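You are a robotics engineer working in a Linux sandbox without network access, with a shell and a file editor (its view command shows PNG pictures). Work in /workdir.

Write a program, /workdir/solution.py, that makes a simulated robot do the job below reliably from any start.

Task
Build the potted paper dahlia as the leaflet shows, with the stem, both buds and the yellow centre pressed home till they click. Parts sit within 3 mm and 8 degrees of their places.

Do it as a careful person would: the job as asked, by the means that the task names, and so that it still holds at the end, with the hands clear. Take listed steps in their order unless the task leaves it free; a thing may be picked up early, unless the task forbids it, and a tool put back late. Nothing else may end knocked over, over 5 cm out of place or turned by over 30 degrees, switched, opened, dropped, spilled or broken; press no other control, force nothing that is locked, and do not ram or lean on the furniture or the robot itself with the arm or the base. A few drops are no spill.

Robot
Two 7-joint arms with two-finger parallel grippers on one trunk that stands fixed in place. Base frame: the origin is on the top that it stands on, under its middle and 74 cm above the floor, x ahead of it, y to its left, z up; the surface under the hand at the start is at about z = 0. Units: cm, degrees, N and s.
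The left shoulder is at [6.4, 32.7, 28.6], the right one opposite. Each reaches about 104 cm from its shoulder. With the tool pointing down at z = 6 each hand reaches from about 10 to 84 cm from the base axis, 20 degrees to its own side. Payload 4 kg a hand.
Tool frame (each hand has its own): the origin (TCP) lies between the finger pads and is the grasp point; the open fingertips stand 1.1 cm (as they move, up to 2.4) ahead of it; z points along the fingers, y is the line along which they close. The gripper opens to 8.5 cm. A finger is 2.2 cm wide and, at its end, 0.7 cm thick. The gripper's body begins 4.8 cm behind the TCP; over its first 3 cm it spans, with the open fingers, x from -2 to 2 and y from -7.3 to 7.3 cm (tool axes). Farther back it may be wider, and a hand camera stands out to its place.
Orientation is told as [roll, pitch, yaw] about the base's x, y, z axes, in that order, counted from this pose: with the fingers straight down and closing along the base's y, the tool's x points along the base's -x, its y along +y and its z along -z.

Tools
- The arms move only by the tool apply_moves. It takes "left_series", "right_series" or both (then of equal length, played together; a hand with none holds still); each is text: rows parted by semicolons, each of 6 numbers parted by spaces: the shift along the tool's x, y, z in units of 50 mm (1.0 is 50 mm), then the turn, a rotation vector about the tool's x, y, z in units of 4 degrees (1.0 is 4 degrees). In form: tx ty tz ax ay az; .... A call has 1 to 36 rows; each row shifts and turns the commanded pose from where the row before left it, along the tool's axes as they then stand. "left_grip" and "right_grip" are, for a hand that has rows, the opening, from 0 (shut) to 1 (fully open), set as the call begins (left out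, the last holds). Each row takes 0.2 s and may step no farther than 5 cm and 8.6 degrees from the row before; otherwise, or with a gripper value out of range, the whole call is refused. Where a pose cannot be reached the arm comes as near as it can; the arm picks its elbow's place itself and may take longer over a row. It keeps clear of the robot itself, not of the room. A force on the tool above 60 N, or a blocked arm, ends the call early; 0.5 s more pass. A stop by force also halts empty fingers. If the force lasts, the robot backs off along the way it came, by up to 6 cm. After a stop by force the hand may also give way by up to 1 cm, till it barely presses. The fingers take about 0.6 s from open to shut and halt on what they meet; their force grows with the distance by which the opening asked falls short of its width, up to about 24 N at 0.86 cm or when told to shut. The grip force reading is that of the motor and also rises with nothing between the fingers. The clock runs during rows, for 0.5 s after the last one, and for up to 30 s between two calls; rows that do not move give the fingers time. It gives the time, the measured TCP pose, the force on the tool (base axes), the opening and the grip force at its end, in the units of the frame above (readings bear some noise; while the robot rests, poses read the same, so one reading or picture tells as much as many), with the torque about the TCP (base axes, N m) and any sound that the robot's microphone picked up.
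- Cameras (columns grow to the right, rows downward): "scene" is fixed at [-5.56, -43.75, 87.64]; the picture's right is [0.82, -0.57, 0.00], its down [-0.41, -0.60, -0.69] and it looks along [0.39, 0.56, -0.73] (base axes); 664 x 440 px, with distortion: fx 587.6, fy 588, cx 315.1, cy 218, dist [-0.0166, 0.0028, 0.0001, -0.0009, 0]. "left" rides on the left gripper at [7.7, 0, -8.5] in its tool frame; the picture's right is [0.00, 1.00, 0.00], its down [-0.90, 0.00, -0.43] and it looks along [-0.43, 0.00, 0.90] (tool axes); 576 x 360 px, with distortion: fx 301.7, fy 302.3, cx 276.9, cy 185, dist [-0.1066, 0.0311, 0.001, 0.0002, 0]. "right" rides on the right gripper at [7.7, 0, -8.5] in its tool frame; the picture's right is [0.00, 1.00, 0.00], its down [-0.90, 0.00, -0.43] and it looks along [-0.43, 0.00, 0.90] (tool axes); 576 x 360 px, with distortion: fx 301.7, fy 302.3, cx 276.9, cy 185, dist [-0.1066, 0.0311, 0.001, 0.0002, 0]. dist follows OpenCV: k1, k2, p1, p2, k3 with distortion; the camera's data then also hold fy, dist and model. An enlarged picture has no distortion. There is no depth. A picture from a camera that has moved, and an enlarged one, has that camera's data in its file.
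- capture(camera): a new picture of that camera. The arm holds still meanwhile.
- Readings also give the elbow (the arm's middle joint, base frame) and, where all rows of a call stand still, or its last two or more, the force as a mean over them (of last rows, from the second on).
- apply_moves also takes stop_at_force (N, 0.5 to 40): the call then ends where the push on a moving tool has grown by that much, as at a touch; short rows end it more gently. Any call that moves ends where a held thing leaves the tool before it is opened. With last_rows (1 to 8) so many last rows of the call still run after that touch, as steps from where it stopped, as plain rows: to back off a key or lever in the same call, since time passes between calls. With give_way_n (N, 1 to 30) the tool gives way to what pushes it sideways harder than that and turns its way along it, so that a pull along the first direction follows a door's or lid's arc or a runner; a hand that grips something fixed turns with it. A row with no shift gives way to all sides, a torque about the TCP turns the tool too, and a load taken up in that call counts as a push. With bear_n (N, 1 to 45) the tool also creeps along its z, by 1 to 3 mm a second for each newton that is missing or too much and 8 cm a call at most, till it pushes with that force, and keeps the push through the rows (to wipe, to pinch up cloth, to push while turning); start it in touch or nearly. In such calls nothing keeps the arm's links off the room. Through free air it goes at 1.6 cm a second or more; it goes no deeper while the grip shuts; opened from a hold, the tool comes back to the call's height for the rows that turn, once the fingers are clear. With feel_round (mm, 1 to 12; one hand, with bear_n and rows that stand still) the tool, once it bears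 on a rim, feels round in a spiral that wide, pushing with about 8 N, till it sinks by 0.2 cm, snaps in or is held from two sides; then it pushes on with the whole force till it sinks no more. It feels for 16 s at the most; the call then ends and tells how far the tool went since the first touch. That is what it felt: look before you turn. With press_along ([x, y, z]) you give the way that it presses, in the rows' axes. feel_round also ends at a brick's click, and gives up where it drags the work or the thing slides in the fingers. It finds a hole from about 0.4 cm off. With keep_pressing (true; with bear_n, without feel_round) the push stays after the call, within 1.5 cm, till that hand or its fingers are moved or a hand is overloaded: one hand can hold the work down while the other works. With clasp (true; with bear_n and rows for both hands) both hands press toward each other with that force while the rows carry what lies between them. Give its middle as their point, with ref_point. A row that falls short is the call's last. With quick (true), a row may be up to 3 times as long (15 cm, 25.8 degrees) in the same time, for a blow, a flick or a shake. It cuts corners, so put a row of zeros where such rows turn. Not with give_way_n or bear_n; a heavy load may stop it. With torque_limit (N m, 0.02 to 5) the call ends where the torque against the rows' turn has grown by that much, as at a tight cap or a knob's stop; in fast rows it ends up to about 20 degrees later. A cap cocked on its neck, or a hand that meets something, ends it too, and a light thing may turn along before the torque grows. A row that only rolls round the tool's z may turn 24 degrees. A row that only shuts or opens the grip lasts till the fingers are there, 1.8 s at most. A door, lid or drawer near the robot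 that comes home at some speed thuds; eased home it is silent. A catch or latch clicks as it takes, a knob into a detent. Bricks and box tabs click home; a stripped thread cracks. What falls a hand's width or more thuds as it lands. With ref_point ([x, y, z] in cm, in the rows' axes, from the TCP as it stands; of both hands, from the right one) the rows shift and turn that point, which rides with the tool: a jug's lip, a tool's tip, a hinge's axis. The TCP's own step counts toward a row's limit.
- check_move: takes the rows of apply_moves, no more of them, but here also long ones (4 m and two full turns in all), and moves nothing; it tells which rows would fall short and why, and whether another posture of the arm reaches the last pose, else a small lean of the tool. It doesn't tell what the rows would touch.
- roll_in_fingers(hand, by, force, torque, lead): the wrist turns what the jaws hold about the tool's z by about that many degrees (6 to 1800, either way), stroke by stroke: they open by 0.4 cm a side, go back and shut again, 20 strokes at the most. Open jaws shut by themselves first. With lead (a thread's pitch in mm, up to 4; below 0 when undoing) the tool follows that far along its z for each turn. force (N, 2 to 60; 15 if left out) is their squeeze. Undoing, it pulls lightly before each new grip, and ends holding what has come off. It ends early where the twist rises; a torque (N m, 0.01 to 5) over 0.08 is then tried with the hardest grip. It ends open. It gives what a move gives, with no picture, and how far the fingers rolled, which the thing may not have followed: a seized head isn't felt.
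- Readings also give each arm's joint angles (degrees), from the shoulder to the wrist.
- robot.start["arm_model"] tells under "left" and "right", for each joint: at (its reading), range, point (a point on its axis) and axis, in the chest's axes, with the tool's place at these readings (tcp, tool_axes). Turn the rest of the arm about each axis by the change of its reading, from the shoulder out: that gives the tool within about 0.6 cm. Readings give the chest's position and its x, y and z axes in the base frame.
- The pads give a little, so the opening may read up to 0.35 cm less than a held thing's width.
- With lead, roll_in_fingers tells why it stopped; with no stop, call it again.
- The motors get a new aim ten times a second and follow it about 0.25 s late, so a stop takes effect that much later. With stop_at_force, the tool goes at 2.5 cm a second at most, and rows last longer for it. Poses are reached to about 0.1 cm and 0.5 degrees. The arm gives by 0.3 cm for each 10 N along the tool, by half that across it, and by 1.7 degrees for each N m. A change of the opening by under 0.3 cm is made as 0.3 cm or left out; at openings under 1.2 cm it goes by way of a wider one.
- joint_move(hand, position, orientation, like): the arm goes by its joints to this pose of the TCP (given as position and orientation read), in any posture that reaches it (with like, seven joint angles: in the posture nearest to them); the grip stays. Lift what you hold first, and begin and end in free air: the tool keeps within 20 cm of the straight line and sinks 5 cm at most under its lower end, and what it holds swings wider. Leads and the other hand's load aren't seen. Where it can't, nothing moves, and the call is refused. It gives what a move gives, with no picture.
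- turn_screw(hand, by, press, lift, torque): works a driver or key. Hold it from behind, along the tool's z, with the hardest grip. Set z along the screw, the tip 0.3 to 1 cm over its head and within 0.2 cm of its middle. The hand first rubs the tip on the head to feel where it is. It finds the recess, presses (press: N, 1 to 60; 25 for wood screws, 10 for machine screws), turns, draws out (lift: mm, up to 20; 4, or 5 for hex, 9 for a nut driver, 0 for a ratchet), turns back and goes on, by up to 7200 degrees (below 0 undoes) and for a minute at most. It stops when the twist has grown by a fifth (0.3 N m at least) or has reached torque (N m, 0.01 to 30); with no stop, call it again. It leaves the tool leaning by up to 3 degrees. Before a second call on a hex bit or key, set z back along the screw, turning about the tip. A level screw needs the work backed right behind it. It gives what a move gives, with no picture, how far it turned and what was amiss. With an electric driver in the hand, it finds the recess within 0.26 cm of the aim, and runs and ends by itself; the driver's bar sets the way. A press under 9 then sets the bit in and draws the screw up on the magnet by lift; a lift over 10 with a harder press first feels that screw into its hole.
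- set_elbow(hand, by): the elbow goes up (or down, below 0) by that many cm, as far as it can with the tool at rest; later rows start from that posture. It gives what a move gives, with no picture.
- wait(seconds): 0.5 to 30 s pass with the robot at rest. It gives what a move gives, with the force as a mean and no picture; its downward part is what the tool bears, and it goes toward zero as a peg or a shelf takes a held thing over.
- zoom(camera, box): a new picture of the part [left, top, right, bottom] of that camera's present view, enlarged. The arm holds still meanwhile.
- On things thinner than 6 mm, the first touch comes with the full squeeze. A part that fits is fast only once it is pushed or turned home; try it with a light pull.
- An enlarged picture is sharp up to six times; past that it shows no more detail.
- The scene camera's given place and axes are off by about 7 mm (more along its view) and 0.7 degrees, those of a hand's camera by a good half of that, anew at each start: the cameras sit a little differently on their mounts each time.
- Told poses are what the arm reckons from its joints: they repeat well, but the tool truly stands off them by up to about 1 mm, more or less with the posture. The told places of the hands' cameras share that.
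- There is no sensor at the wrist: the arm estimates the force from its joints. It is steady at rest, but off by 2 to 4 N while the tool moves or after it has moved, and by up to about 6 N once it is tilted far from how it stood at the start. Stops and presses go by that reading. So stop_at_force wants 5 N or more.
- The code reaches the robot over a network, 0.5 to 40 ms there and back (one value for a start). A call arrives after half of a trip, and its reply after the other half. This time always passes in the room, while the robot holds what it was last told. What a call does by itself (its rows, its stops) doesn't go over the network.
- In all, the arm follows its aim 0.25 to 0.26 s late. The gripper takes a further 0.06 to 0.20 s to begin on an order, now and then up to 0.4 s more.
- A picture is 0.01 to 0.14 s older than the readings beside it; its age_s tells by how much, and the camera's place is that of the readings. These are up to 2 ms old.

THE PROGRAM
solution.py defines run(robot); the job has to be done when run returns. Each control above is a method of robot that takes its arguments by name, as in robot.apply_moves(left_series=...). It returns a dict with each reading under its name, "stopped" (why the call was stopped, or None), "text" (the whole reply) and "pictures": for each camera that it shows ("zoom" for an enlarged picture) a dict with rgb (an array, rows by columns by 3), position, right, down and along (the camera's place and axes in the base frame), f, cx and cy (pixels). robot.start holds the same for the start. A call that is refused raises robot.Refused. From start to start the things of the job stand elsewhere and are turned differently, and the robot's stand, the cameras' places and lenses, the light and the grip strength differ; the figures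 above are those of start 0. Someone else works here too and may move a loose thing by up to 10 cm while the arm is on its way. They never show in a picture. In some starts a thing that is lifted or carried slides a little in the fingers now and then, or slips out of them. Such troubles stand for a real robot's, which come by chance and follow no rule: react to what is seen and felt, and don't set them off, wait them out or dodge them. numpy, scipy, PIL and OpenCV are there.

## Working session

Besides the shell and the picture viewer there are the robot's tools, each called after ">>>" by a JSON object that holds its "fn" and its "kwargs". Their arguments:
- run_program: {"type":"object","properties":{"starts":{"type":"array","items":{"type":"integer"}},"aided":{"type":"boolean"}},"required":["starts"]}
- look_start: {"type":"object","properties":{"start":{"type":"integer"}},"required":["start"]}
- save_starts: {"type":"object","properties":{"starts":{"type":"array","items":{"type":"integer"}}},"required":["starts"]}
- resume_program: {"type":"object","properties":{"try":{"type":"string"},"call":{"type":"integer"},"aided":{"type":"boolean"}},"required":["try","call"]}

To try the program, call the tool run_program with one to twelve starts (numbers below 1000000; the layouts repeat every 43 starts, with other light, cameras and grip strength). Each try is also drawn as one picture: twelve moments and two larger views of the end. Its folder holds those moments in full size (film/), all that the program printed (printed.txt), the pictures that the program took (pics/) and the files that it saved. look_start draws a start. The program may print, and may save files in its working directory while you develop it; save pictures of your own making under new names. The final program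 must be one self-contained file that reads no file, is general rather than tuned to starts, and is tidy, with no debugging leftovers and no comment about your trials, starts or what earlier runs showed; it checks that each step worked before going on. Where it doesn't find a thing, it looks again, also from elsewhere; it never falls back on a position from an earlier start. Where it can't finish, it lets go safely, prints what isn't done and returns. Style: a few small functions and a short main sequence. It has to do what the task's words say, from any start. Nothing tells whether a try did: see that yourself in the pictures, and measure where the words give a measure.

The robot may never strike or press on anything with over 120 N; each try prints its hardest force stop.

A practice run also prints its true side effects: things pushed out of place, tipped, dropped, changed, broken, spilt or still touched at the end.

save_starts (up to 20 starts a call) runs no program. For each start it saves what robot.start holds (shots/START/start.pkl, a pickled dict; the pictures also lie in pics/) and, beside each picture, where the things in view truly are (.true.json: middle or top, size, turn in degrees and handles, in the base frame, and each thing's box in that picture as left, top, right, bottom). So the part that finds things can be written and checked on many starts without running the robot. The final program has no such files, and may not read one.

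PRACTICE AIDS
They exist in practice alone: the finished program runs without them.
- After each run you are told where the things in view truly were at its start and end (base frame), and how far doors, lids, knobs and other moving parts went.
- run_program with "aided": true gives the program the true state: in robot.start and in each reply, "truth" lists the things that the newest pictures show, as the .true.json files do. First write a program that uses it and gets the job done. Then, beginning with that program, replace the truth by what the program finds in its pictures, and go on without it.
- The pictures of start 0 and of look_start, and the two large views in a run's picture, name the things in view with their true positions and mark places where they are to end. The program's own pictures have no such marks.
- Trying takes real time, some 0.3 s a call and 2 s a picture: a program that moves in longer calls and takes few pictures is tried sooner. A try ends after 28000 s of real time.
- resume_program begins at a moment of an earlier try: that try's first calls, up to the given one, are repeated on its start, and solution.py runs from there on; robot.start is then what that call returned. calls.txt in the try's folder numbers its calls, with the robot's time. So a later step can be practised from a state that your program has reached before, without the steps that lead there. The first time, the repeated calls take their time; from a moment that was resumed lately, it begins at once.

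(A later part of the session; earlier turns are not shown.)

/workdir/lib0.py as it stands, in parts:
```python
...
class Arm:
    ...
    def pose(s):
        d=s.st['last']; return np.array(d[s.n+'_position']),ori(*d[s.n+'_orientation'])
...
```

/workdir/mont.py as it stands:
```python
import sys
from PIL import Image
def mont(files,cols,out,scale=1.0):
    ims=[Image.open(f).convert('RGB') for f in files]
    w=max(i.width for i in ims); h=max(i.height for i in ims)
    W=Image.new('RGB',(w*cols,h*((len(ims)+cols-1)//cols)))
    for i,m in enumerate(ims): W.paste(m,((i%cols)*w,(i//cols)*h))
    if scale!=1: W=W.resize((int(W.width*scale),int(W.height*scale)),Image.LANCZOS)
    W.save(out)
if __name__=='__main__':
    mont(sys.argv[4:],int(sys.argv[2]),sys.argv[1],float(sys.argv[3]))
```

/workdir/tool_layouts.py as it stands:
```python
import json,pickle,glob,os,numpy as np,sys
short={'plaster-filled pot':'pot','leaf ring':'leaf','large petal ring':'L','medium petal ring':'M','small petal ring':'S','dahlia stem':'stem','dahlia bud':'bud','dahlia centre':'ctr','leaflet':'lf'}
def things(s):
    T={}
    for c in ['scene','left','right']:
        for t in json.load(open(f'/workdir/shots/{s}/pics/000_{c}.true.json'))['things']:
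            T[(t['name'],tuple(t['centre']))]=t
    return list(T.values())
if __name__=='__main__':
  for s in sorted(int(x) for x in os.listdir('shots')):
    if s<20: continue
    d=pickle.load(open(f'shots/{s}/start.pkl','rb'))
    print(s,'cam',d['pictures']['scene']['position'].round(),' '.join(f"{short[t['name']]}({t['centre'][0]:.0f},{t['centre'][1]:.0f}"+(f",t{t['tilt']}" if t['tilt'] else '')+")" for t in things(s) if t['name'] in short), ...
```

View /workdir/pics/m1.png

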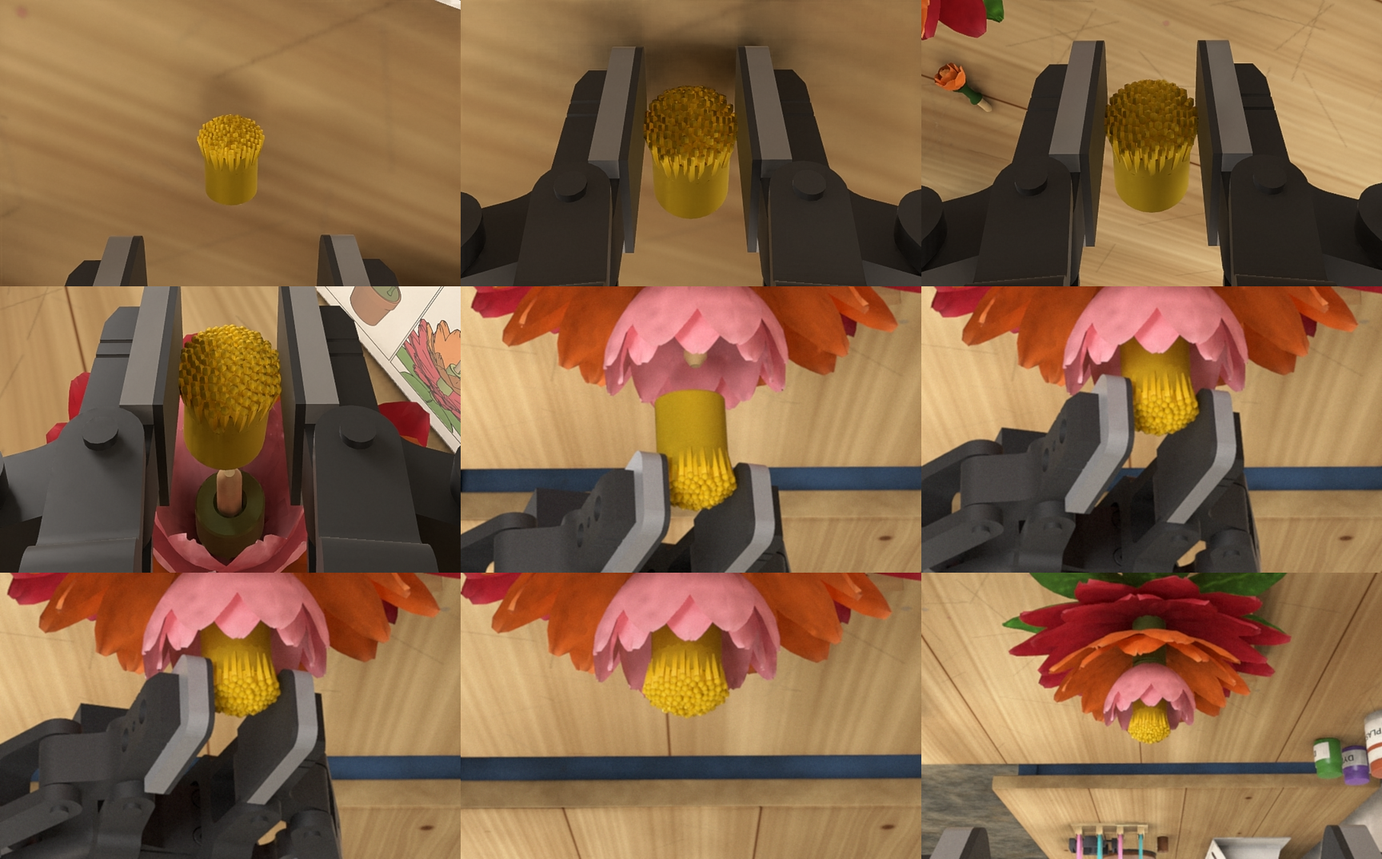

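```bash
cd /workdir; python3 - <<'EOF'
from tool_layouts import *
import collections
sz=collections.defaultdict(set)
for s in range(43):
    d=pickle.load(open(f'shots/{s}/start.pkl','rb'))
    T=things(s)
    for t in T: sz[t['name']].add((tuple(t.get('size',[])),t['centre'][2]))
    lf=[t for t in T if t['name']=='leaflet']
    n=sum(t['name'] in short and t['name']!='leaflet' for t in T)
    print(s,n,d['left_position'],d['left_orientation'],d['right_position'],d['right_orientation'],[(t['centre'][:2],t['yaw']) for t in lf])
for k,v in sz.items(): print(k,len(v),list(v)[:4])
print(things(0)[0])
EOF
```

```text
0 9 [42.44, 34.01, 35.02] [0.0, -0.1, 0.1] [45.65, -5.44, 27.36] [0.0, 0.0, 0.0] [([68.5, 19.8], -84.0)]
1 9 [44.65, 10.91, 27.81] [0.0, 0.0, 0.1] [53.07, -41.89, 28.89] [0.0, -0.1, 0.1] [([67.4, 4.4], -92.0)]
2 8 [40.9, 49.15, 34.31] [0.0, -0.1, 0.0] [37.6, 0.66, 32.09] [0.0, 0.0, 0.0] [([64.1, 9.8], -83.0)]
3 9 [54.34, -0.36, 30.57] [-0.1, 0.0, 0.1] [40.24, -53.22, 32.21] [0.0, 0.0, -0.1] [([66.7, -21.6], -95.0)]
4 9 [41.4, 19.98, 34.33] [0.0, 0.0, 0.0] [36.32, -9.75, 36.0] [0.0, 0.1, 0.0] [([66.4, -4.0], -90.0)]
5 9 [45.56, -5.72, 38.21] [0.1, 0.1, 0.0] [50.23, -56.28, 28.21] [0.0, -0.2, -0.3] []
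6 9 [44.79, 10.31, 32.09] [0.0, 0.0, 0.1] [40.3, -22.11, 37.8] [0.1, -0.1, 0.2] [([64.9, 0.0], -90.0)]
7 9 [45.15, 8.73, 32.65] [0.0, -0.1, 0.1] [40.97, -20.9, 33.95] [0.1, -0.1, 0.0] [([66.3, 1.9], -89.0)]
8 9 [44.76, 30.95, 33.87] [0.0, -0.1, 0.3] [43.83, -14.03, 29.99] [0.2, 0.0, -0.1] [([68.5, 5.6], -88.0)]
9 9 [51.05, 42.65, 33.19] [0.0, 0.0, 0.0] [37.59, -2.29, 31.41] [0.0, 0.0, -0.1] [([67.8, 12.0], -88.0)]
10 9 [38.08, 51.49, 36.3] [0.0, 0.0, 0.0] [37.41, 4.53, 28.0] [0.0, -0.1, 0.0] [([61.9, 6.1], -94.0)]
11 9 [41.5, 35.12, 32.69] [0.0, 0.0, 0.1] [37.61, -1.11, 28.05] [0.1, -0.1, 0.1] [([64.0, 3.0], -87.0)]
12 8 [50.56, 41.13, 28.49] [0.0, 0.0, 0.1] [37.47, -3.15, 32.9] [-0.1, 0.1, 0.0] [([67.3, 15.3], -93.0)]
13 9 [38.49, 25.19, 35.15] [0.0, 0.0, 0.0] [45.53, -6.64, 28.79] [0.1, 0.0, -0.1] [([66.6, 5.1], -89.0)]
14 9 [45.78, 29.26, 37.42] [0.1, -0.1, 0.3] [37.15, -5.84, 30.08] [-0.1, -0.1, 0.0] [([66.0, 16.0], -93.0)]
15 9 [45.92, -2.82, 38.24] [0.0, 0.0, 0.1] [43.74, -46.03, 32.76] [-0.2, -0.1, 0.0] [([66.2, -26.2], -91.0)]
16 9 [42.73, 17.06, 35.91] [0.0, 0.0, 0.0] [47.3, -26.76, 27.42] [0.0, 0.0, 0.1] [([65.8, 7.6], -92.0)]
17 9 [35.76, 11.71, 38.05] [0.0, 0.0, 0.1] [49.87, -21.61, 30.18] [0.1, -0.1, 0.0] [([67.3, 1.4], -87.0)]
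18 9 [49.03, 39.07, 35.04] [0.0, 0.0, 0.0] [37.49, -3.38, 34.12] [0.0, 0.0, 0.0] [([69.0, 11.8], -91.0)]
19 9 [41.0, 20.8, 36.22] [0.0, 0.0, 0.1] [50.02, -21.14, 28.37] [0.0, 0.0, 0.1] [([65.9, -5.5], -92.0)]
20 9 [54.37, 0.11, 29.59] [0.0, 0.0, 0.1] [52.07, -46.56, 27.43] [0.0, -0.1, 0.1] [([67.9, 1.8], -88.0)]
21 9 [33.99, 30.92, 38.1] [0.0, 0.0, 0.0] [45.38, -7.37, 35.82] [0.0, 0.0, 0.0] [([63.1, 21.9], -84.0)]
22 9 [45.39, 7.38, 35.65] [0.0, 0.0, 0.0] [37.0, -27.33, 35.88] [0.0, 0.0, 0.0] [([69.5, 2.2], -94.0)]
23 9 [42.19, 18.25, 33.39] [0.0, 0.0, 0.0] [43.2, -15.63, 29.45] [0.1, 0.0, 0.0] [([63.5, 6.8], -90.0)]
24 9 [42.26, 18.07, 36.12] [0.0, 0.1, 0.0] [44.06, -13.22, 27.81] [0.0, 0.0, 0.0] [([66.9, 0.5], -89.0)]
25 7 [45.55, 6.37, 38.25] [0.0, 0.0, 0.1] [40.89, -21.09, 35.15] [0.0, -0.1, 0.0] [([67.0, 5.6], -85.0)]
26 9 [46.13, 28.7, 36.73] [0.1, 0.0, 0.1] [37.29, -4.71, 29.66] [-0.1, -0.1, 0.2] [([60.3, 4.8], -92.0)]
27 9 [36.93, 7.22, 34.99] [-0.1, 0.0, 0.0] [36.63, -27.94, 35.06] [0.1, -0.2, 0.0] [([64.0, 4.2], -94.0)]
28 9 [45.28, -8.17, 33.13] [-0.1, 0.0, 0.1] [38.51, -49.55, 33.51] [-0.1, 0.0, 0.0] [([65.9, -2.1], -87.0)]
29 9 [43.1, 16.03, 29.89] [0.0, 0.0, 0.0] [49.15, -23.16, 31.35] [0.0, -0.1, 0.0] [([59.8, 4.0], -91.0)]
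30 9 [39.82, 23.11, 32.01] [0.0, -0.1, 0.1] [45.21, -8.31, 31.96] [0.0, 0.0, 0.0] [([67.0, 9.7], -85.0)]
31 9 [45.63, 39.01, 29.5] [0.0, -0.1, 0.1] [37.36, -4.63, 29.4] [0.1, 0.0, -0.2] [([65.8, 18.0], -94.0)]
32 9 [54.82, 40.14, 28.15] [0.1, 0.0, 0.0] [37.48, -2.84, 29.8] [0.0, -0.2, 0.1] [([65.8, 13.9], -92.0)]
33 9 [46.5, 28.19, 29.07] [0.0, 0.0, 0.2] [43.41, -15.15, 29.26] [0.1, 0.1, 0.0] [([67.4, 18.8], -86.0)]
34 9 [33.48, 17.26, 36.81] [0.0, -0.1, 0.0] [43.63, -14.54, 33.07] [0.0, -0.1, 0.0] [([67.6, 7.2], -89.0)]
35 9 [41.72, 19.32, 33.92] [0.0, 0.0, 0.0] [44.06, -13.01, 31.62] [0.0, 0.0, 0.0] [([68.1, 9.5], -88.0)]
36 9 [36.92, 7.24, 33.16] [0.0, 0.0, 0.0] [37.05, -27.32, 34.32] [0.0, -0.1, 0.0] [([65.9, 3.2], -96.0)]
37 9 [52.75, 39.51, 30.97] [0.0, 0.0, 0.0] [45.29, -8.08, 34.5] [0.0, 0.0, 0.0] [([61.1, 8.1], -85.0)]
38 9 [43.4, 15.31, 30.93] [0.0, -0.1, -0.1] [41.85, -19.22, 33.43] [0.1, 0.1, -0.4] [([63.8, 0.1], -92.0)]
39 9 [51.63, 43.89, 31.99] [0.1, 0.1, 0.0] [45.35, -7.94, 35.64] [-0.1, -0.1, -0.3] [([65.7, 20.8], -104.0)]
40 9 [47.32, 41.15, 34.53] [0.0, 0.0, 0.1] [37.24, -5.6, 35.33] [0.0, 0.0, 0.0] [([62.8, 11.4], -85.0)]
41 9 [45.3, 30.03, 29.39] [-0.1, -0.1, 0.1] [44.36, -12.11, 27.42] [0.1, 0.0, 0.0] [([65.8, 6.4], -105.0)]
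42 9 [42.59, 17.34, 36.9] [0.0, 0.0, 0.1] [49.25, -23.01, 27.51] [0.0, -0.1, 0.0] [([59.7, 7.1], -96.0)]
plaster-filled pot 1 [((11.3, 11.3, 7.5), 3.8)]
leaf ring 1 [((15.9, 16.3, 1.3), 0.7)]
large petal ring 1 [((14.8, 14.8, 2.7), 1.3)]
medium petal ring 1 [((10.5, 10.6, 3.2), 1.6)]
small petal ring 1 [((5.1, 5.0, 3.2), 1.6)]
dahlia stem 1 [((1.8, 1.8, 15.8), 8.6)]
dahlia bud 1 [((2.5, 2.5, 6.1), 0.8)]
dahlia centre 1 [((2.2, 2.2, 2.8), 1.0)]
drilled block 1 [((18.4, 4.4, 2.8), 1.4)]
leaflet 1 [((42.0, 19.3, 26.5), 13.3)]
dye tub 1 [((4.0, 4.0, 5.3), 2.7)]
plaster tub 1 [((6.4, 6.4, 8.0), 4.0)]
ribbon reel 1 [((5.2, 5.2, 2.2), 1.1)]
crepe fold 2 [((25.0, 7.5, 1.2), 1.8), ((25.0, 7.5, 1.2), 0.6)]
{'name': 'plaster-filled pot', 'centre': [41.1, 15.5, 3.8], 'size': [11.3, 11.3, 7.5], 'yaw': -81.0, 'tilt': 0, 'foot_top_z': [0.0, 7.5], 'box': [414, 23, 550, 149]}
```

```bash
mkdir -p /workdir/src; cd /workdir/src; cat > a_model.py <<'EOF'
"""Builds the potted paper dahlia: stem, two buds, four rings and the centre, in the leaflet's order.

Lengths are in cm, angles in degrees, forces in N; places are in the robot's base frame.
"""
from collections import namedtuple
from dataclasses import dataclass

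import cv2
import numpy as np
from scipy.optimize import least_squares
from scipy.spatial.transform import Rotation

UP = np.array([0.0, 0.0, 1.0])
Pose = namedtuple("Pose", "foot axis")  # of a round part: the middle of its lower end, and the way to its top


class Trouble(Exception):
    """A step did not work out."""


@dataclass(frozen=True)
class Kind:
    """A kind of part: its size, the height of its foot when home, and how the fingers take it."""
    name: str
    length: float
    radius: float
    seat: float
    hold: float     # this point of its axis ...
    at: tuple       # ... goes to this point of the tool
    width: float    # its width there
    opening: float
    leans: tuple    # angles between the tool and its axis, the best first


SLIGHT = (0, 6, -6, 12, -12, 18, -18, 24, -24)
STEM = Kind("stem", 15.8, 0.9, 5.4, 12.3, (0, 0, 0), 0.6, 4.0, (0, 8, -8, 16, -16))
BUD = Kind("bud", 6.1, 1.25, 5.75, 5.1, (0, 0, 1.7), 2.4, 4.2, (55, 65, -65, -55, 45, -75, -45))
LEAF = Kind("leaf ring", 1.3, 8.2, 14.5, 1.3, (0, 0, 1.65), 1.8, 2.4, SLIGHT)
LARGE = Kind("large ring", 2.7, 7.4, 15.8, 1.4, (0, 0, 1.75), 1.8, 2.4, SLIGHT)
MEDIUM = Kind("medium ring", 3.2, 5.3, 17.2, 1.4, (0, 0, 1.95), 1.8, 2.3, SLIGHT)
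SMALL = Kind("small ring", 3.2, 2.6, 18.6, 1.4, (0, 0, 1.9), 4.5, 6.5, SLIGHT)
CENTRE = Kind("centre", 2.8, 1.1, 20.0, 2.35, (0, 0, 1.6), 2.2, 4.0, (-75, -65, -85, -55, 65, 55, -45))
ORDER = (STEM, BUD, BUD, LEAF, LARGE, MEDIUM, SMALL, CENTRE)
RINGS = (LEAF, LARGE, MEDIUM, SMALL)
POT_RADIUS, POT_TOP, SOCKET_PITCH = 5.65, 7.5, 3.0
DOWEL_TOP = STEM.seat + STEM.length


def unit(v):
    return v / np.linalg.norm(v, axis=-1, keepdims=True)


def turn(axis, degrees):
    """Rotation matrices about one axis."""
    angles = np.radians(np.asarray(degrees, float))
    return Rotation.from_rotvec(angles.reshape(-1, 1) * axis).as_matrix().reshape(angles.shape + (3, 3))


def swing(a, b):
    """The shortest rotation that takes direction a to direction b."""
    normal = np.cross(a, b)
    size = np.linalg.norm(normal)
    return turn(normal / max(size, 1e-9), np.degrees(np.arctan2(size, a @ b)))


def angle(a, b):
    return np.degrees(np.arccos(np.clip(a @ b, -1, 1)))


EOF
cat > b_plan.py <<'EOF'
# ---------------------------------------------------------------- choosing a hand and a posture

X, Y = np.eye(3)[:2]
TOOL_DOWN = np.diag([-1.0, 1.0, -1.0])
UPPER_ARM, FOREARM, WRIST = 42.08, 31.44, 30.95
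JOINT_LOW = np.array([-175, -126, -175, 8, -175, 5, -175])
JOINT_HIGH = np.array([175, 126, 175, 145, 175, 117, 175])
SWIVELS = np.arange(-45.0, 46, 15)
CRUISE = 39.0  # height of the tool on long ways; a hanging stem adds to it
# Balls (x, y, z, radius) that cover the gripper's body, its camera and the wrist, in the tool's axes.
HAND_BALLS = np.array([[0, 0, -6.6, 2.2], [0, 4.6, -6, 2.2], [0, -4.6, -6, 2.2], [0, 0, -11, 4.2],
                       [7.2, 0, -10, 2.8], [5.3, 3, -14.5, 2.8], [5.3, -3, -14.5, 2.8], [-3.5, 0, -10, 2.7],
                       [0, 0, -16, 4.6], [0, 0, -21, 4.6], [0, 0, -26, 4.8], [0, 0, -31, 5.2]])
# Upright cylinders (x, y, radius, bottom, top): the table, the robot's mast and the arms' pedestals.
FIXED_POSTS = [(0, 0, 500, -50, 0), (-3, 0, 7.5, 0, 13), (-7, 0, 5, 0, 70), (6, 33, 5, 0, 35), (6, -33, 5, 0, 35)]
Plan = namedtuple("Plan", "cost side lean position axes joints")


def shoulder(side):
    return np.array([6.0, 33.0 * side, 28.58])


def arm_postures(side, position, axes, swivel):
    """Joint angles for poses of the tool and a swivel of the elbow, and the elbow's place."""
    w = position - WRIST * axes[..., 2] - shoulder(side)
    bend = np.arccos(np.clip(((w ** 2).sum(-1) - UPPER_ARM ** 2 - FOREARM ** 2) / (2 * UPPER_ARM * FOREARM), -1, 1))
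    roll = np.radians(swivel) * side + 0 * bend
    out, on = FOREARM * np.sin(bend), UPPER_ARM + FOREARM * np.cos(bend)
    reach = np.sqrt(np.maximum(w[..., 0] ** 2 + w[..., 1] ** 2 - (out * np.sin(roll)) ** 2, 0))
    pitch = np.degrees(np.arctan2(reach, w[..., 2]) - np.arctan2(out * np.cos(roll), on))
    yaw = np.degrees(np.arctan2(w[..., 1], w[..., 0]) - np.arctan2(out * np.sin(roll), reach))
    roll, bend = np.degrees(roll), np.where(reach > 10, np.degrees(bend), 0) + 0 * roll
    upper = turn(UP, yaw) @ turn(Y, pitch)
    m = np.swapaxes(upper @ turn(UP, roll) @ turn(Y, bend), -1, -2) @ axes @ np.diag([-1.0, -1.0, 1.0])
    wrist = np.degrees([side * np.arctan2(m[..., 1, 2], m[..., 0, 2]), np.arccos(np.clip(m[..., 2, 2], -1, 1)),
                        side * np.arctan2(m[..., 2, 1], -m[..., 2, 0])])
    return np.stack([-side * yaw, pitch, side * roll, bend, *wrist], -1), shoulder(side) + UPPER_ARM * upper[..., 2]


def finger_balls(gap):
    """Balls that cover both fingers at this opening."""
    tip = fingertip(gap)
    one = np.array([[0.65, gap / 2 + 0.4, tip - 0.45, 0.45], [-0.65, gap / 2 + 0.4, tip - 0.45, 0.45],
                    [0, gap / 2 + 0.6, tip - 2.0, 0.9], [0, gap / 2 + 1.2, tip - 3.7, 1.3],
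                    [0, gap / 2 + 2.0, tip - 5.5, 1.8]])
    return np.r_[one, one * [1, -1, 1, 1]]


def fingertip(gap):
    """How far the fingertips stand ahead of the tool's origin."""
    return np.sqrt(5.715 ** 2 - (gap / 2 - 0.5) ** 2) - 3.33


def clearance(centres, radii, posts):
    """The free room round each ball."""
    posts = np.array(posts, float)
    across = np.linalg.norm(centres[..., None, :2] - posts[:, :2], axis=-1) - posts[:, 2]
    along = np.maximum(posts[:, 3] - centres[..., None, 2], centres[..., None, 2] - posts[:, 4])
    outside = np.hypot(np.maximum(across, 0), np.maximum(along, 0))
    return (outside + np.minimum(np.maximum(across, along), 0)).min(-1) - radii


def rim_clearance(centres, radii, outline):
    """The room to a slope that rises all round the work area and covers the leaflet and whatever else stands there."""
    ways = turn(UP, np.arange(0, 360, 15))[:, :2, 0]
    outline = np.array(outline, float)
    beyond = (centres[..., :2] @ ways.T - (outline[:, :2] @ ways.T + outline[:, 2:3] + 4).max(0)).max(-1)
    return np.maximum((centres[..., 2] - 2 * beyond) / 5 ** 0.5, centres[..., 2] - 27) - radii


def over(side, position, axes, height=CRUISE):
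    """The place at cruising height from which the tool comes down to a pose."""
    wrist = (position - WRIST * axes[..., 2] - shoulder(side)) * [1, 1, 0]
    reach = np.linalg.norm(wrist, axis=-1, keepdims=True)
    rise = height - WRIST * axes[..., 2:, 2] - shoulder(side)[2]
    farthest = np.sqrt(67.0 ** 2 - rise ** 2) - np.maximum(rise - 40, 0)
    return (position + wrist / reach * (np.clip(reach, 27, farthest) - reach)) * [1, 1, 0] + height * UP


def rate_visits(side, position, axes, gap, posts, outline, lift, height=CRUISE, load=None):
    """Cost and best joint angles for going down to each of several poses of the tool, by way of `lift` above it."""
    high, above = over(side, position, axes, height), position + lift * UP
    path = np.stack([high, (2 * high + above) / 3, (high + 2 * above) / 3, above, (above + position) / 2, position], 1)
    joints, elbow = arm_postures(side, path[:, None], axes[:, None, None], SWIVELS[:, None])
    margin = np.minimum(joints - JOINT_LOW, JOINT_HIGH - joints).min((-1, -2))
    twist = np.abs(np.diff(joints, axis=-2)).max((-1, -2))

    def placed(balls):
        return path[:, :, None] + np.einsum("nij,kj->nki", axes, balls[:, :3])[:, None], balls[:, 3]

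    posts = FIXED_POSTS + [(6, -33 * side, 9, 28, 75)] + posts
    centres, radii = placed(HAND_BALLS)
    room = clearance(centres, radii, posts).min((-1, -2))
    if load is not None:
        room = np.minimum(room, clearance(*placed(load), posts)[:, :4].min((-1, -2)))
    arm = shoulder(side) + (elbow - shoulder(side))[..., None, :] * np.linspace(0.15, 0.75, 5)[:, None]
    to_arm = np.linalg.norm(centres[:, None, :, :, None] - arm[..., None, :, :], axis=-1) - radii[:, None] - 5
    room = np.minimum(room[:, None], to_arm.min((-1, -2, -3)))
    fingers = clearance(*placed(finger_balls(gap)), posts).min((-1, -2))
    rim = rim_clearance(centres, radii, outline + [post[:3] for post in FIXED_POSTS[1:]]).min((-1, -2))
    cost = (np.maximum(22 - margin, 0) ** 2 / 60 + np.abs(SWIVELS) / 30 + np.maximum(twist - 30, 0) / 5
            + np.maximum(3 - room, 0) ** 2 + (2 * np.maximum(1.5 - rim, 0) + 8 * np.maximum(0.3 - fingers, 0))[:, None])
    cost[(margin < 3) | (room < 0.3) | (fingers < -0.1)[:, None]] = np.inf
    best = cost.argmin(1)
    rows = np.arange(len(best))
    return cost[rows, best], joints[rows, best, 0]


def held_pose(kind, lean):
    """How a part lies in the tool's axes when it is taken at this lean."""
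    axis = -turn(Y, lean) @ UP
    return Pose(np.array(kind.at) - kind.hold * axis, axis)


def tool_poses(held, pose):
    """The poses of the tool, all round the part's axis, that bring a held part to a pose."""
    flat = X if abs(pose.axis[2]) > 0.9 else unit(np.cross(UP, pose.axis))
    across = unit(Y - held.axis * held.axis[1])
    flat = unit(flat - pose.axis * (flat @ pose.axis))
    first = np.c_[pose.axis, flat, np.cross(pose.axis, flat)] @ np.array([held.axis, across, np.cross(held.axis, across)])
    axes = turn(pose.axis, np.arange(0, 360, 15)) @ first
    return pose.foot - axes @ held.foot, axes


def load_balls(kind, held):
    """Balls that cover a held part."""
    if kind in RINGS:
        rim = turn(held.axis, np.arange(0, 360, 30)) @ unit(np.cross(held.axis, X))
        return np.c_[held.foot + held.axis + rim * (kind.radius - 1), np.ones(12)]
    return np.c_[held.foot + np.linspace(0.5, kind.length - 1, 4)[:, None] * held.axis, np.full(4, 1.0)]


def plan_visit(side, kind, held, pose, posts, outline, lift, lean=0):
    """The best way for one hand to have a part, held so, at a pose."""
    position, axes = tool_poses(held, pose)
    cost, joints = rate_visits(side, position, axes, kind.opening, posts, outline, lift, cruise(kind),
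                               load_balls(kind, held))
    i = cost.argmin()
    return Plan(cost[i], side, lean, position[i], axes[i], joints[i])


def cruise(kind):
    return CRUISE + 6 * (kind is STEM)


EOF
cd /workdir; cat > t_plan.py <<'EOF'
import sys,time
exec(open('src/a_model.py').read()+open('src/b_plan.py').read())
from tool_layouts import things
NAMES={'dahlia stem':STEM,'dahlia bud':BUD,'leaf ring':LEAF,'large petal ring':LARGE,'medium petal ring':MEDIUM,'small petal ring':SMALL,'dahlia centre':CENTRE}
def tpose(t,k):
    az,ti=np.radians([t['yaw']+180,t['tilt']]); a=np.array([np.cos(az)*np.sin(ti),np.sin(az)*np.sin(ti),np.cos(ti)])
    return Pose(np.array(t['centre'])-a*k.length/2,a)
def part_posts(k,p):
    if p.axis[2]>0.9: return [(p.foot[0],p.foot[1],k.radius,p.foot[2],p.foot[2]+k.length)]
    return [(*(p.foot+p.axis*s)[:2],k.radius,0,2*k.radius) for s in np.linspace(1,k.length-1,3)]
def leaflet_pts(t):
    R=turn(UP,t['yaw']+90); u,v=np.meshgrid(np.linspace(0,1,15),np.linspace(-21,21,22))
    return np.c_[-9.6+13.5*u.ravel(),v.ravel(),26.5*u.ravel()]@R.T+[t['centre'][0],t['centre'][1],0]
rng=np.random.default_rng(0)
def layout(s,jit=0,verbose=True):
    T=things(s); pot=[t for t in T if 'pot' in t['name']][0]; c=np.array(pot['centre'])*[1,1,0]; u=turn(UP,pot['yaw'])@X
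    parts=[(NAMES[t['name']],tpose(t,NAMES[t['name']])) for t in T if t['name'] in NAMES]
    parts.sort(key=lambda p:ORDER.index(p[0]))
    lf=[leaflet_pts(t) for t in T if t['name']=='leaflet']
    outline=[(*p.foot[:2],k.radius) for k,p in parts]+[(*c[:2],POT_RADIUS)]
    built=[(*c[:2],POT_RADIUS,0,POT_TOP)]; out=[]; sg=[1,-1]
    for i,(k,p) in enumerate(parts):
        posts=built+[q for kk,pp in parts[i+1:] for q in part_posts(kk,pp)]
        best=None
        for sock in (sg if k is BUD else [0]):
            tgt=Pose(c+u*3*sock+UP*k.seat,UP)
            pl=[q for q in posts if not(k is not BUD and q[4]>12 and abs(q[0]-c[0])<.1)]
            for side in (1,-1):
                for j,lean in enumerate(k.leans):
                    h=held_pose(k,lean)
                    a=plan_visit(side,k,h,p,posts,outline,11,lean)
                    if not np.isfinite(a.cost): continue
                    b=plan_visit(side,k,h,tgt,pl,outline,12 if k in RINGS else 7,lean)
                    tot=a.cost+b.cost+(abs(lean)/4 if k.leans[0]==0 else j*0.5)
                    if best is None or tot<best[0]: best=(tot,a,b,sock)
        if best is None or not np.isfinite(best[0]): out.append(f'{k.name}:NONE@{p.foot[:2].round()}')
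        else:
            tot,a,b,sock=best; d=99
            for pp in (a,b):
                B=pp.position+HAND_BALLS[:,:3]@pp.axes.T
                if lf: d=min(d,(np.linalg.norm(B[:,None]-lf[0],axis=-1).min(1)-HAND_BALLS[:,3]).min())
            out.append(f"{k.name[:3]}:{'RL'[a.side>0]}{a.lean}/{a.cost:.0f}+{b.cost:.0f}"+(f'(lf{d:.0f})' if d<5 else ''))
            if k is BUD: sg.remove(sock)
        if k is STEM: built+= [(*c[:2],0.6,7.5,21.3)]
        if k is BUD and best: built+=[(*(c+u*3*best[3])[:2],1.25,7.5,11.9)]
        if k in RINGS: built+=[(*c[:2],k.radius,k.seat,k.seat+k.length)]
    print(s,c[:2],' '.join(out),flush=True)
if __name__=='__main__':
    t0=time.time()
    for s in range(43): layout(s)
    print(time.time()-t0)
EOF
python3 t_plan.py
```

```text
0 [41.1 15.5] ste:L0/1+1 bud:R-75/0+3 bud:L55/1+3 lea:L18/2+0 lar:L0/0+0 med:L0/0+0 sma:R0/0+1 cen:R-85/4+0(lf3)
1 [28.8 -5.4] ste:R0/1+0 bud:R65/0+5(lf0) bud:L55/0+3 lea:L0/0+0 lar:R24/3+0 med:R0/0+0 sma:R0/0+0 cen:L-85/1+1
2 [16.7 15. ] ste:R0/0+1 bud:R65/0+3 bud:L55/1+6 lea:L18/3+1 lar:L0/0+2 med:R0/0+0 sma:R0/0+0
3 [ 28.8 -17.3] ste:R0/1+0 bud:L65/4+3 bud:R45/6+4 lea:R0/0+0 lar:R6/1+0 med:R0/0+0 small ring:NONE@[ 17. -26.] cen:R-75/0+1
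4 [35.4 11.1] ste:L0/1+0 bud:R55/2+3 bud:L65/4+4 lea:R0/3+0 lar:L0/0+0 med:R0/0+0 sma:L0/1+0 centre:NONE@[47. -2.]
5 [ 24.9 -17.5] ste:L0/0+1 bud:NONE@[ 11. -15.] bud:R65/0+4 lea:R6/0+0 lar:L0/0+0 med:R-24/6+0 small ring:NONE@[ 17. -38.] centre:NONE@[  2. -28.]
6 [34.8 -4. ] ste:L0/1+1 bud:L55/0+3 bud:R65/4+3 lea:R0/0+0 lar:L0/1+0 med:L0/0+0 sma:L0/0+0(lf4) centre:NONE@[42.  5.]
7 [35.  -1.4] ste:R0/0+1 bud:R65/3+3 bud:L65/11+3 lea:L18/1+0 lar:L0/0+0 med:R0/0+0 sma:R0/0+0 cen:L-65/3+0
8 [38.3  8.5] ste:L0/1+1 bud:R65/2+3 bud:R65/10+3 lea:L0/0+0 lar:L0/0+0 med:R0/0+0 sma:R0/0+0 cen:R-75/0+0
9 [14.8 20.1] ste:R8/0+1 bud:R-65/3+3 bud:R55/0+3 lea:L12/0+3 lar:L12/0+2 med:R0/0+3 sma:R6/0+1 cen:R-75/0+0
10 [13.8 18.7] ste:R0/1+2 bud:R-75/1+3 bud:R65/8+4(lf3) lea:L18/2+1 lar:L6/8+3 med:R0/0+1 sma:L0/0+3 cen:R-75/1+0
11 [23.8  5.6] ste:L0/1+0 bud:R55/0+3 bud:R65/9+6 lea:R0/1+0 lar:L0/0+0 med:L0/0+0 sma:R6/5+0 centre:NONE@[14.  2.]
12 [25.5 24. ] ste:R0/1+1 bud:R55/0+3 bud:L65/0+5 lea:L6/0+1 lar:L0/0+2 med:L0/0+1 sma:R0/0+1(lf5)
13 [33.9  5. ] ste:L0/1+1 bud:R65/0+3 bud:L-75/8+4 lea:L6/0+0 lar:L0/0+0 med:L0/0+0 sma:R0/0+0 cen:L-45/9+0
14 [17.6 11.1] ste:R0/0+1 bud:L55/0+4 bud:L55/0+5 lea:L6/1+0 lar:L0/0+1 med:R0/0+0 sma:L0/0+0 centre:NONE@[30.  7.]
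15 [27.5 -9.6] ste:R0/1+0 bud:R55/2+3 bud:R65/1+5 lea:R0/0+0 lar:R12/1+0 med:R0/0+0 sma:R12/1+0 cen:R-75/1+1
16 [34.3 -1.4] ste:R0/0+1 bud:L55/1+3 bud:R55/0+3 lea:R-6/0+0 lar:L0/0+0 med:L0/0+0 sma:R0/0+0(lf4) cen:R-65/1+0
17 [43.1 -1.6] ste:R0/0+1 bud:L55/0+3 bud:L65/3+13 lea:R-12/1+0 lar:L0/0+0 med:L0/0+0 sma:R0/0+0 cen:L-65/1+0
18 [32.7  8.1] ste:L0/1+0 bud:R65/0+3 bud:L-75/2+4 lea:L0/0+0 lar:L0/0+0 med:R0/0+0 sma:R0/0+0 cen:R65/2+0
19 [32.6  9.3] ste:R0/0+1 bud:L65/0+3 bud:R55/0+3 lea:R0/2+0 lar:L0/0+0 med:L0/0+0 sma:R24/0+0 cen:R-85/4+0(lf4)
20 [35.4  3.6] ste:R0/0+1 bud:L55/0+3 bud:L55/0+3 lea:R0/0+0 lar:L0/0+0 med:R0/0+0 sma:L0/0+0 cen:L-85/0+1
21 [29.8 14.4] ste:L0/1+0 bud:R65/3+3(lf5) bud:L-75/10+8 lea:L24/4+0 lar:L0/0+0 med:R-6/0+0 sma:R6/5+0 cen:R-65/1+0
22 [27.5 -0.1] ste:R0/1+1 bud:R55/0+3 bud:L55/0+4 lea:L6/0+0 lar:L0/0+0 med:R0/0+0 sma:R0/0+0 centre:NONE@[15.  0.]
23 [19.1 14.6] ste:R0/1+1 bud:R55/1+3 bud:R55/10+3 lea:L6/0+1 lar:L0/0+2 med:R0/0+0 sma:R0/0+0 centre:NONE@[12.  2.]
24 [23.2  5.5] ste:L0/1+0 bud:R55/0+3 bud:R55/0+3(lf4) lea:L0/0+0 lar:L0/1+0 med:R0/0+0 sma:R0/3+0 cen:R-75/0+0
25 [30.8  1. ] ste:R0/1+1 bud:L-75/1+4 bud:R65/13+3 lea:L0/1+0 lar:L0/0+0 med:L0/0+0
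26 [25.7  9.4] ste:L0/1+0 bud:R55/1+3 bud:L65/2+4 lea:L18/2+0 lar:L0/0+0 med:R-6/0+0 sma:R24/4+0 cen:R-85/4+0(lf1)
27 [14.1  1.1] ste:R0/1+0 bud:R55/0+3 bud:L65/4+8 lea:L24/2+0 lar:L0/0+0 med:L0/0+0 sma:R0/0+0 cen:L-65/0+1
28 [43.9 -9.6] ste:R0/0+1 bud:L65/3+3 bud:L65/6+4 lea:R-6/0+0 lar:L0/5+0 med:R0/0+0 sma:R0/0+0 cen:L-55/1+0
29 [36.7  1.6] ste:R0/0+1 bud:R65/1+3 bud:L65/3+3(lf5) lea:L6/0+0 lar:L0/0+0 med:R0/2+0 sma:R0/0+0 centre:NONE@[46. -9.]
30 [37.8  7.5] ste:L0/1+1 bud:R65/10+3(lf2) bud:L65/3+5 lea:L12/2+0 lar:L0/0+0 med:L0/0+0 sma:R0/0+0 cen:R-75/8+0
31 [32.4  9.9] ste:L0/1+0 bud:L65/7+5 bud:R-75/7+3 lea:L6/0+0 lar:L0/0+0 med:R0/1+0 sma:R0/0+0 cen:R-65/3+0
32 [46.2  8.7] ste:L0/1+1 bud:R-75/3+3 bud:R55/0+4 lea:L0/0+0 lar:L0/0+0 med:L6/1+0 sma:R18/2+0 cen:R-75/0+0
33 [13.7 18.6] ste:R0/1+1 bud:R65/3+3 bud:R65/2+6 lea:L12/0+2 lar:L6/0+3 med:R0/0+1 sma:R0/0+1 cen:R-75/1+0
34 [36.2  9.1] ste:L0/1+1 bud:R65/0+3 bud:L65/1+3 lea:L12/1+0 lar:L0/0+0 med:L0/0+0 sma:R0/0+0 cen:R-75/0+0
35 [25.2  7.8] ste:L0/1+0 bud:R65/1+3 bud:R55/0+3 lea:L6/1+0 lar:L0/0+0 med:L0/0+0 sma:R0/0+0 cen:L-65/0+1
36 [35.9 -1.3] ste:R0/1+1 bud:R55/0+3 bud:R65/9+4(lf2) lea:L0/1+0 lar:L0/0+0 med:L0/0+0 sma:R0/0+0 cen:R-85/5+1(lf-0)
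37 [34.   8.2] ste:R0/0+1 bud:R55/0+3 bud:R55/0+3 lea:L0/1+0 lar:L0/0+0 med:L0/1+0 sma:R0/0+0 cen:L-75/0+1
38 [40.7  3.2] ste:R0/0+1 bud:L65/0+3 bud:R65/10+6 lea:R-6/0+0 lar:L0/0+0 med:R0/2+0 sma:R0/0+0 centre:NONE@[24.  5.]
39 [30.5 29.1] ste:R0/1+1 bud:R55/0+3 bud:L65/10+4 lea:L6/0+0 lar:L0/0+1 med:L6/0+0 sma:R12/0+0 cen:L-85/0+2
40 [25.4 18.5] ste:R0/1+1 bud:R55/0+3 bud:R55/6+3 lea:L12/2+0 lar:L0/0+1 med:R0/7+0 sma:R12/0+0 cen:R-75/2+0
41 [26.9  7.6] ste:L0/1+0 bud:R65/4+3 bud:L65/12+3 lea:L12/0+0 lar:L0/0+0 med:R0/1+0 sma:R0/0+0 centre:NONE@[10.  7.]
42 [15.7  4.8] ste:L0/1+0 bud:L65/2+3 bud:NONE@[ 46. -26.] lea:L6/0+0 lar:L0/0+0 med:R0/0+0 sma:R6/1+0 cen:L-75/0+1
61.414989948272705
```

```bash
cd /workdir; cat > t_plan2.py <<'EOF'
from t_plan import *
for s in (3,4,5,6,11,14,22,23,29,38,41,42,36,1,26):
    T=things(s); pot=[t for t in T if 'pot' in t['name']][0]
    print(s,'pot',pot['centre'][:2],pot['yaw'],[(t['name'][7:],t['centre'][:2],(t['yaw']+360)%360-180,t['tilt']) for t in T if t['name'] in('dahlia centre','dahlia bud','small petal ring')],[(t['centre'][:2],t['yaw']) for t in T if t['name']=='leaflet'])
EOF
python3 t_plan2.py
```

```text
3 pot [28.8, -17.3] -98.0 [('etal ring', [16.8, -25.9], -179.0, 0), ('bud', [14.2, -14.7], -27.0, 79), ('bud', [17.8, -38.8], 49.0, 79), ('centre', [40.9, -29.6], -70.0, 84)] [([66.7, -21.6], -95.0)]
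4 pot [35.4, 11.1] -146.0 [('etal ring', [39.6, 27.6], 5.0, 0), ('bud', [37.9, -3.5], 169.0, 80), ('bud', [35.5, -32.7], -140.0, 79), ('centre', [46.2, -1.0], 133.0, 84)] [([66.4, -4.0], -90.0)]
5 pot [24.9, -17.5] -10.0 [('etal ring', [17.1, -37.9], -138.0, 0), ('bud', [11.1, -18.4], -90.0, 79), ('bud', [5.2, 16.3], -158.0, 79), ('centre', [1.4, -26.3], 117.0, 84)] []
6 pot [34.8, -4.0] 176.0 [('etal ring', [48.0, 9.5], 51.0, 0), ('bud', [16.6, -19.2], 31.0, 79), ('bud', [48.2, -36.7], 45.0, 80), ('centre', [40.6, 4.9], 166.0, 84)] [([64.9, 0.0], -90.0)]
11 pot [23.8, 5.6] -80.0 [('etal ring', [23.0, 18.9], 107.0, 0), ('bud', [41.3, 20.1], -88.0, 80), ('bud', [35.2, -29.5], -37.0, 79), ('centre', [13.8, 3.2], 106.0, 84)] [([64.0, 3.0], -87.0)]
14 pot [17.6, 11.1] 11.0 [('etal ring', [43.4, 33.8], -13.0, 0), ('bud', [50.5, -19.4], -174.0, 79), ('bud', [51.9, -11.9], -152.0, 79), ('centre', [28.8, 7.9], 143.0, 84)] [([66.0, 16.0], -93.0)]
22 pot [27.5, -0.1] 176.0 [('etal ring', [18.7, 15.7], 145.0, 0), ('bud', [42.3, -27.4], 102.0, 80), ('bud', [51.5, -5.7], -143.0, 80), ('centre', [13.7, 0.1], -169.0, 84)] [([69.5, 2.2], -94.0)]
23 pot [19.1, 14.6] -67.0 [('etal ring', [29.9, 0.3], -176.0, 0), ('bud', [43.1, 4.1], -166.0, 79), ('bud', [46.7, -25.4], -93.0, 80), ('centre', [13.1, 2.3], 13.0, 84)] [([63.5, 6.8], -90.0)]
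29 pot [36.7, 1.6] 5.0 [('etal ring', [15.0, 14.7], -148.0, 0), ('bud', [24.1, 7.4], 136.0, 79), ('bud', [47.3, -19.3], -132.0, 79), ('centre', [45.0, -8.1], 129.0, 84)] [([59.8, 4.0], -91.0)]
38 pot [40.7, 3.2] -89.0 [('etal ring', [19.9, 14.5], 100.0, 0), ('bud', [28.9, -33.3], 100.0, 80), ('bud', [43.7, -25.2], -38.0, 80), ('centre', [25.0, 5.4], 22.0, 84)] [([63.8, 0.1], -92.0)]
41 pot [26.9, 7.6] 90.0 [('etal ring', [22.9, 24.1], -157.0, 0), ('bud', [34.9, -3.4], 118.0, 80), ('bud', [44.7, 6.8], 4.0, 79), ('centre', [8.3, 6.7], 173.0, 84)] [([65.8, 6.4], -105.0)]
42 pot [15.7, 4.8] 49.0 [('etal ring', [16.3, 22.5], -74.0, 0), ('bud', [33.0, 5.2], 170.0, 79), ('bud', [44.0, -28.3], -132.0, 79), ('centre', [17.6, -15.4], 34.0, 84)] [([59.7, 7.1], -96.0)]
36 pot [35.9, -1.3] 13.0 [('etal ring', [13.6, 17.1], -72.0, 0), ('bud', [46.7, -20.1], 151.0, 80), ('bud', [46.6, -32.7], -11.0, 79), ('centre', [54.5, -21.9], -4.0, 84)] [([65.9, 3.2], -96.0)]
1 pot [28.8, -5.4] 57.0 [('etal ring', [15.4, 6.8], -64.0, 0), ('bud', [53.7, -1.4], -78.0, 80), ('bud', [50.9, -19.2], -171.0, 79), ('centre', [46.8, -2.3], -116.0, 84)] [([67.4, 4.4], -92.0)]
26 pot [25.7, 9.4] -72.0 [('etal ring', [13.0, 22.2], 102.0, 0), ('bud', [39.7, 9.7], -42.0, 79), ('bud', [36.6, -23.6], 42.0, 79), ('centre', [46.4, 0.1], 28.0, 84)] [([60.3, 4.8], -92.0)]
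```

>>> {"fn": "look_start", "kwargs": {"start": 36}}

```text
time_s: 0.0
left_position: [36.92, 7.24, 33.16]
left_orientation: [0.0, 0.0, 0.0]
left_wrist_force: [0.0, 0.0, 0.0]
left_moment: [0.0, 0.0, 0.0]
left_finger_gap: 8.53
left_finger_force: 0.0
left_joint angles: [25.2, 13.9, -18.8, 86.8, 4.5, 80.1, 135.8]
left_elbow: [15.19, 29.3, 69.5]
right_position: [37.05, -27.32, 34.32]
right_orientation: [0.0, -0.1, 0.0]
right_wrist_force: [0.0, 0.0, 0.0]
right_moment: [0.0, 0.0, 0.0]
right_finger_gap: 8.53
right_finger_force: 0.0
right_joint angles: [117.1, -30.4, 72.1, 100.7, 28.8, 89.5, 132.1]
right_elbow: [16.4, -50.98, 65.18]
chest position: [0.0, -0.01, 28.6]
chest axes: [[1.0, 0.0004, 0.0], [-0.0004, 1.0, 0.0], [0.0, 0.0, 1.0]]
pictures: runs/019_start36/pics/000_scene.png, runs/019_start36/pics/000_right.png, runs/019_start36/pics/000_left.png
```

```bash
cd /workdir; python3 mont.py pics/m1.png 2 1 runs/019_start36/pics/000_scene.png runs/019_start36/pics/000_right.png shots/26/pics/000_scene.png shots/1/pics/000_scene.png
```

```text
(no output)
```

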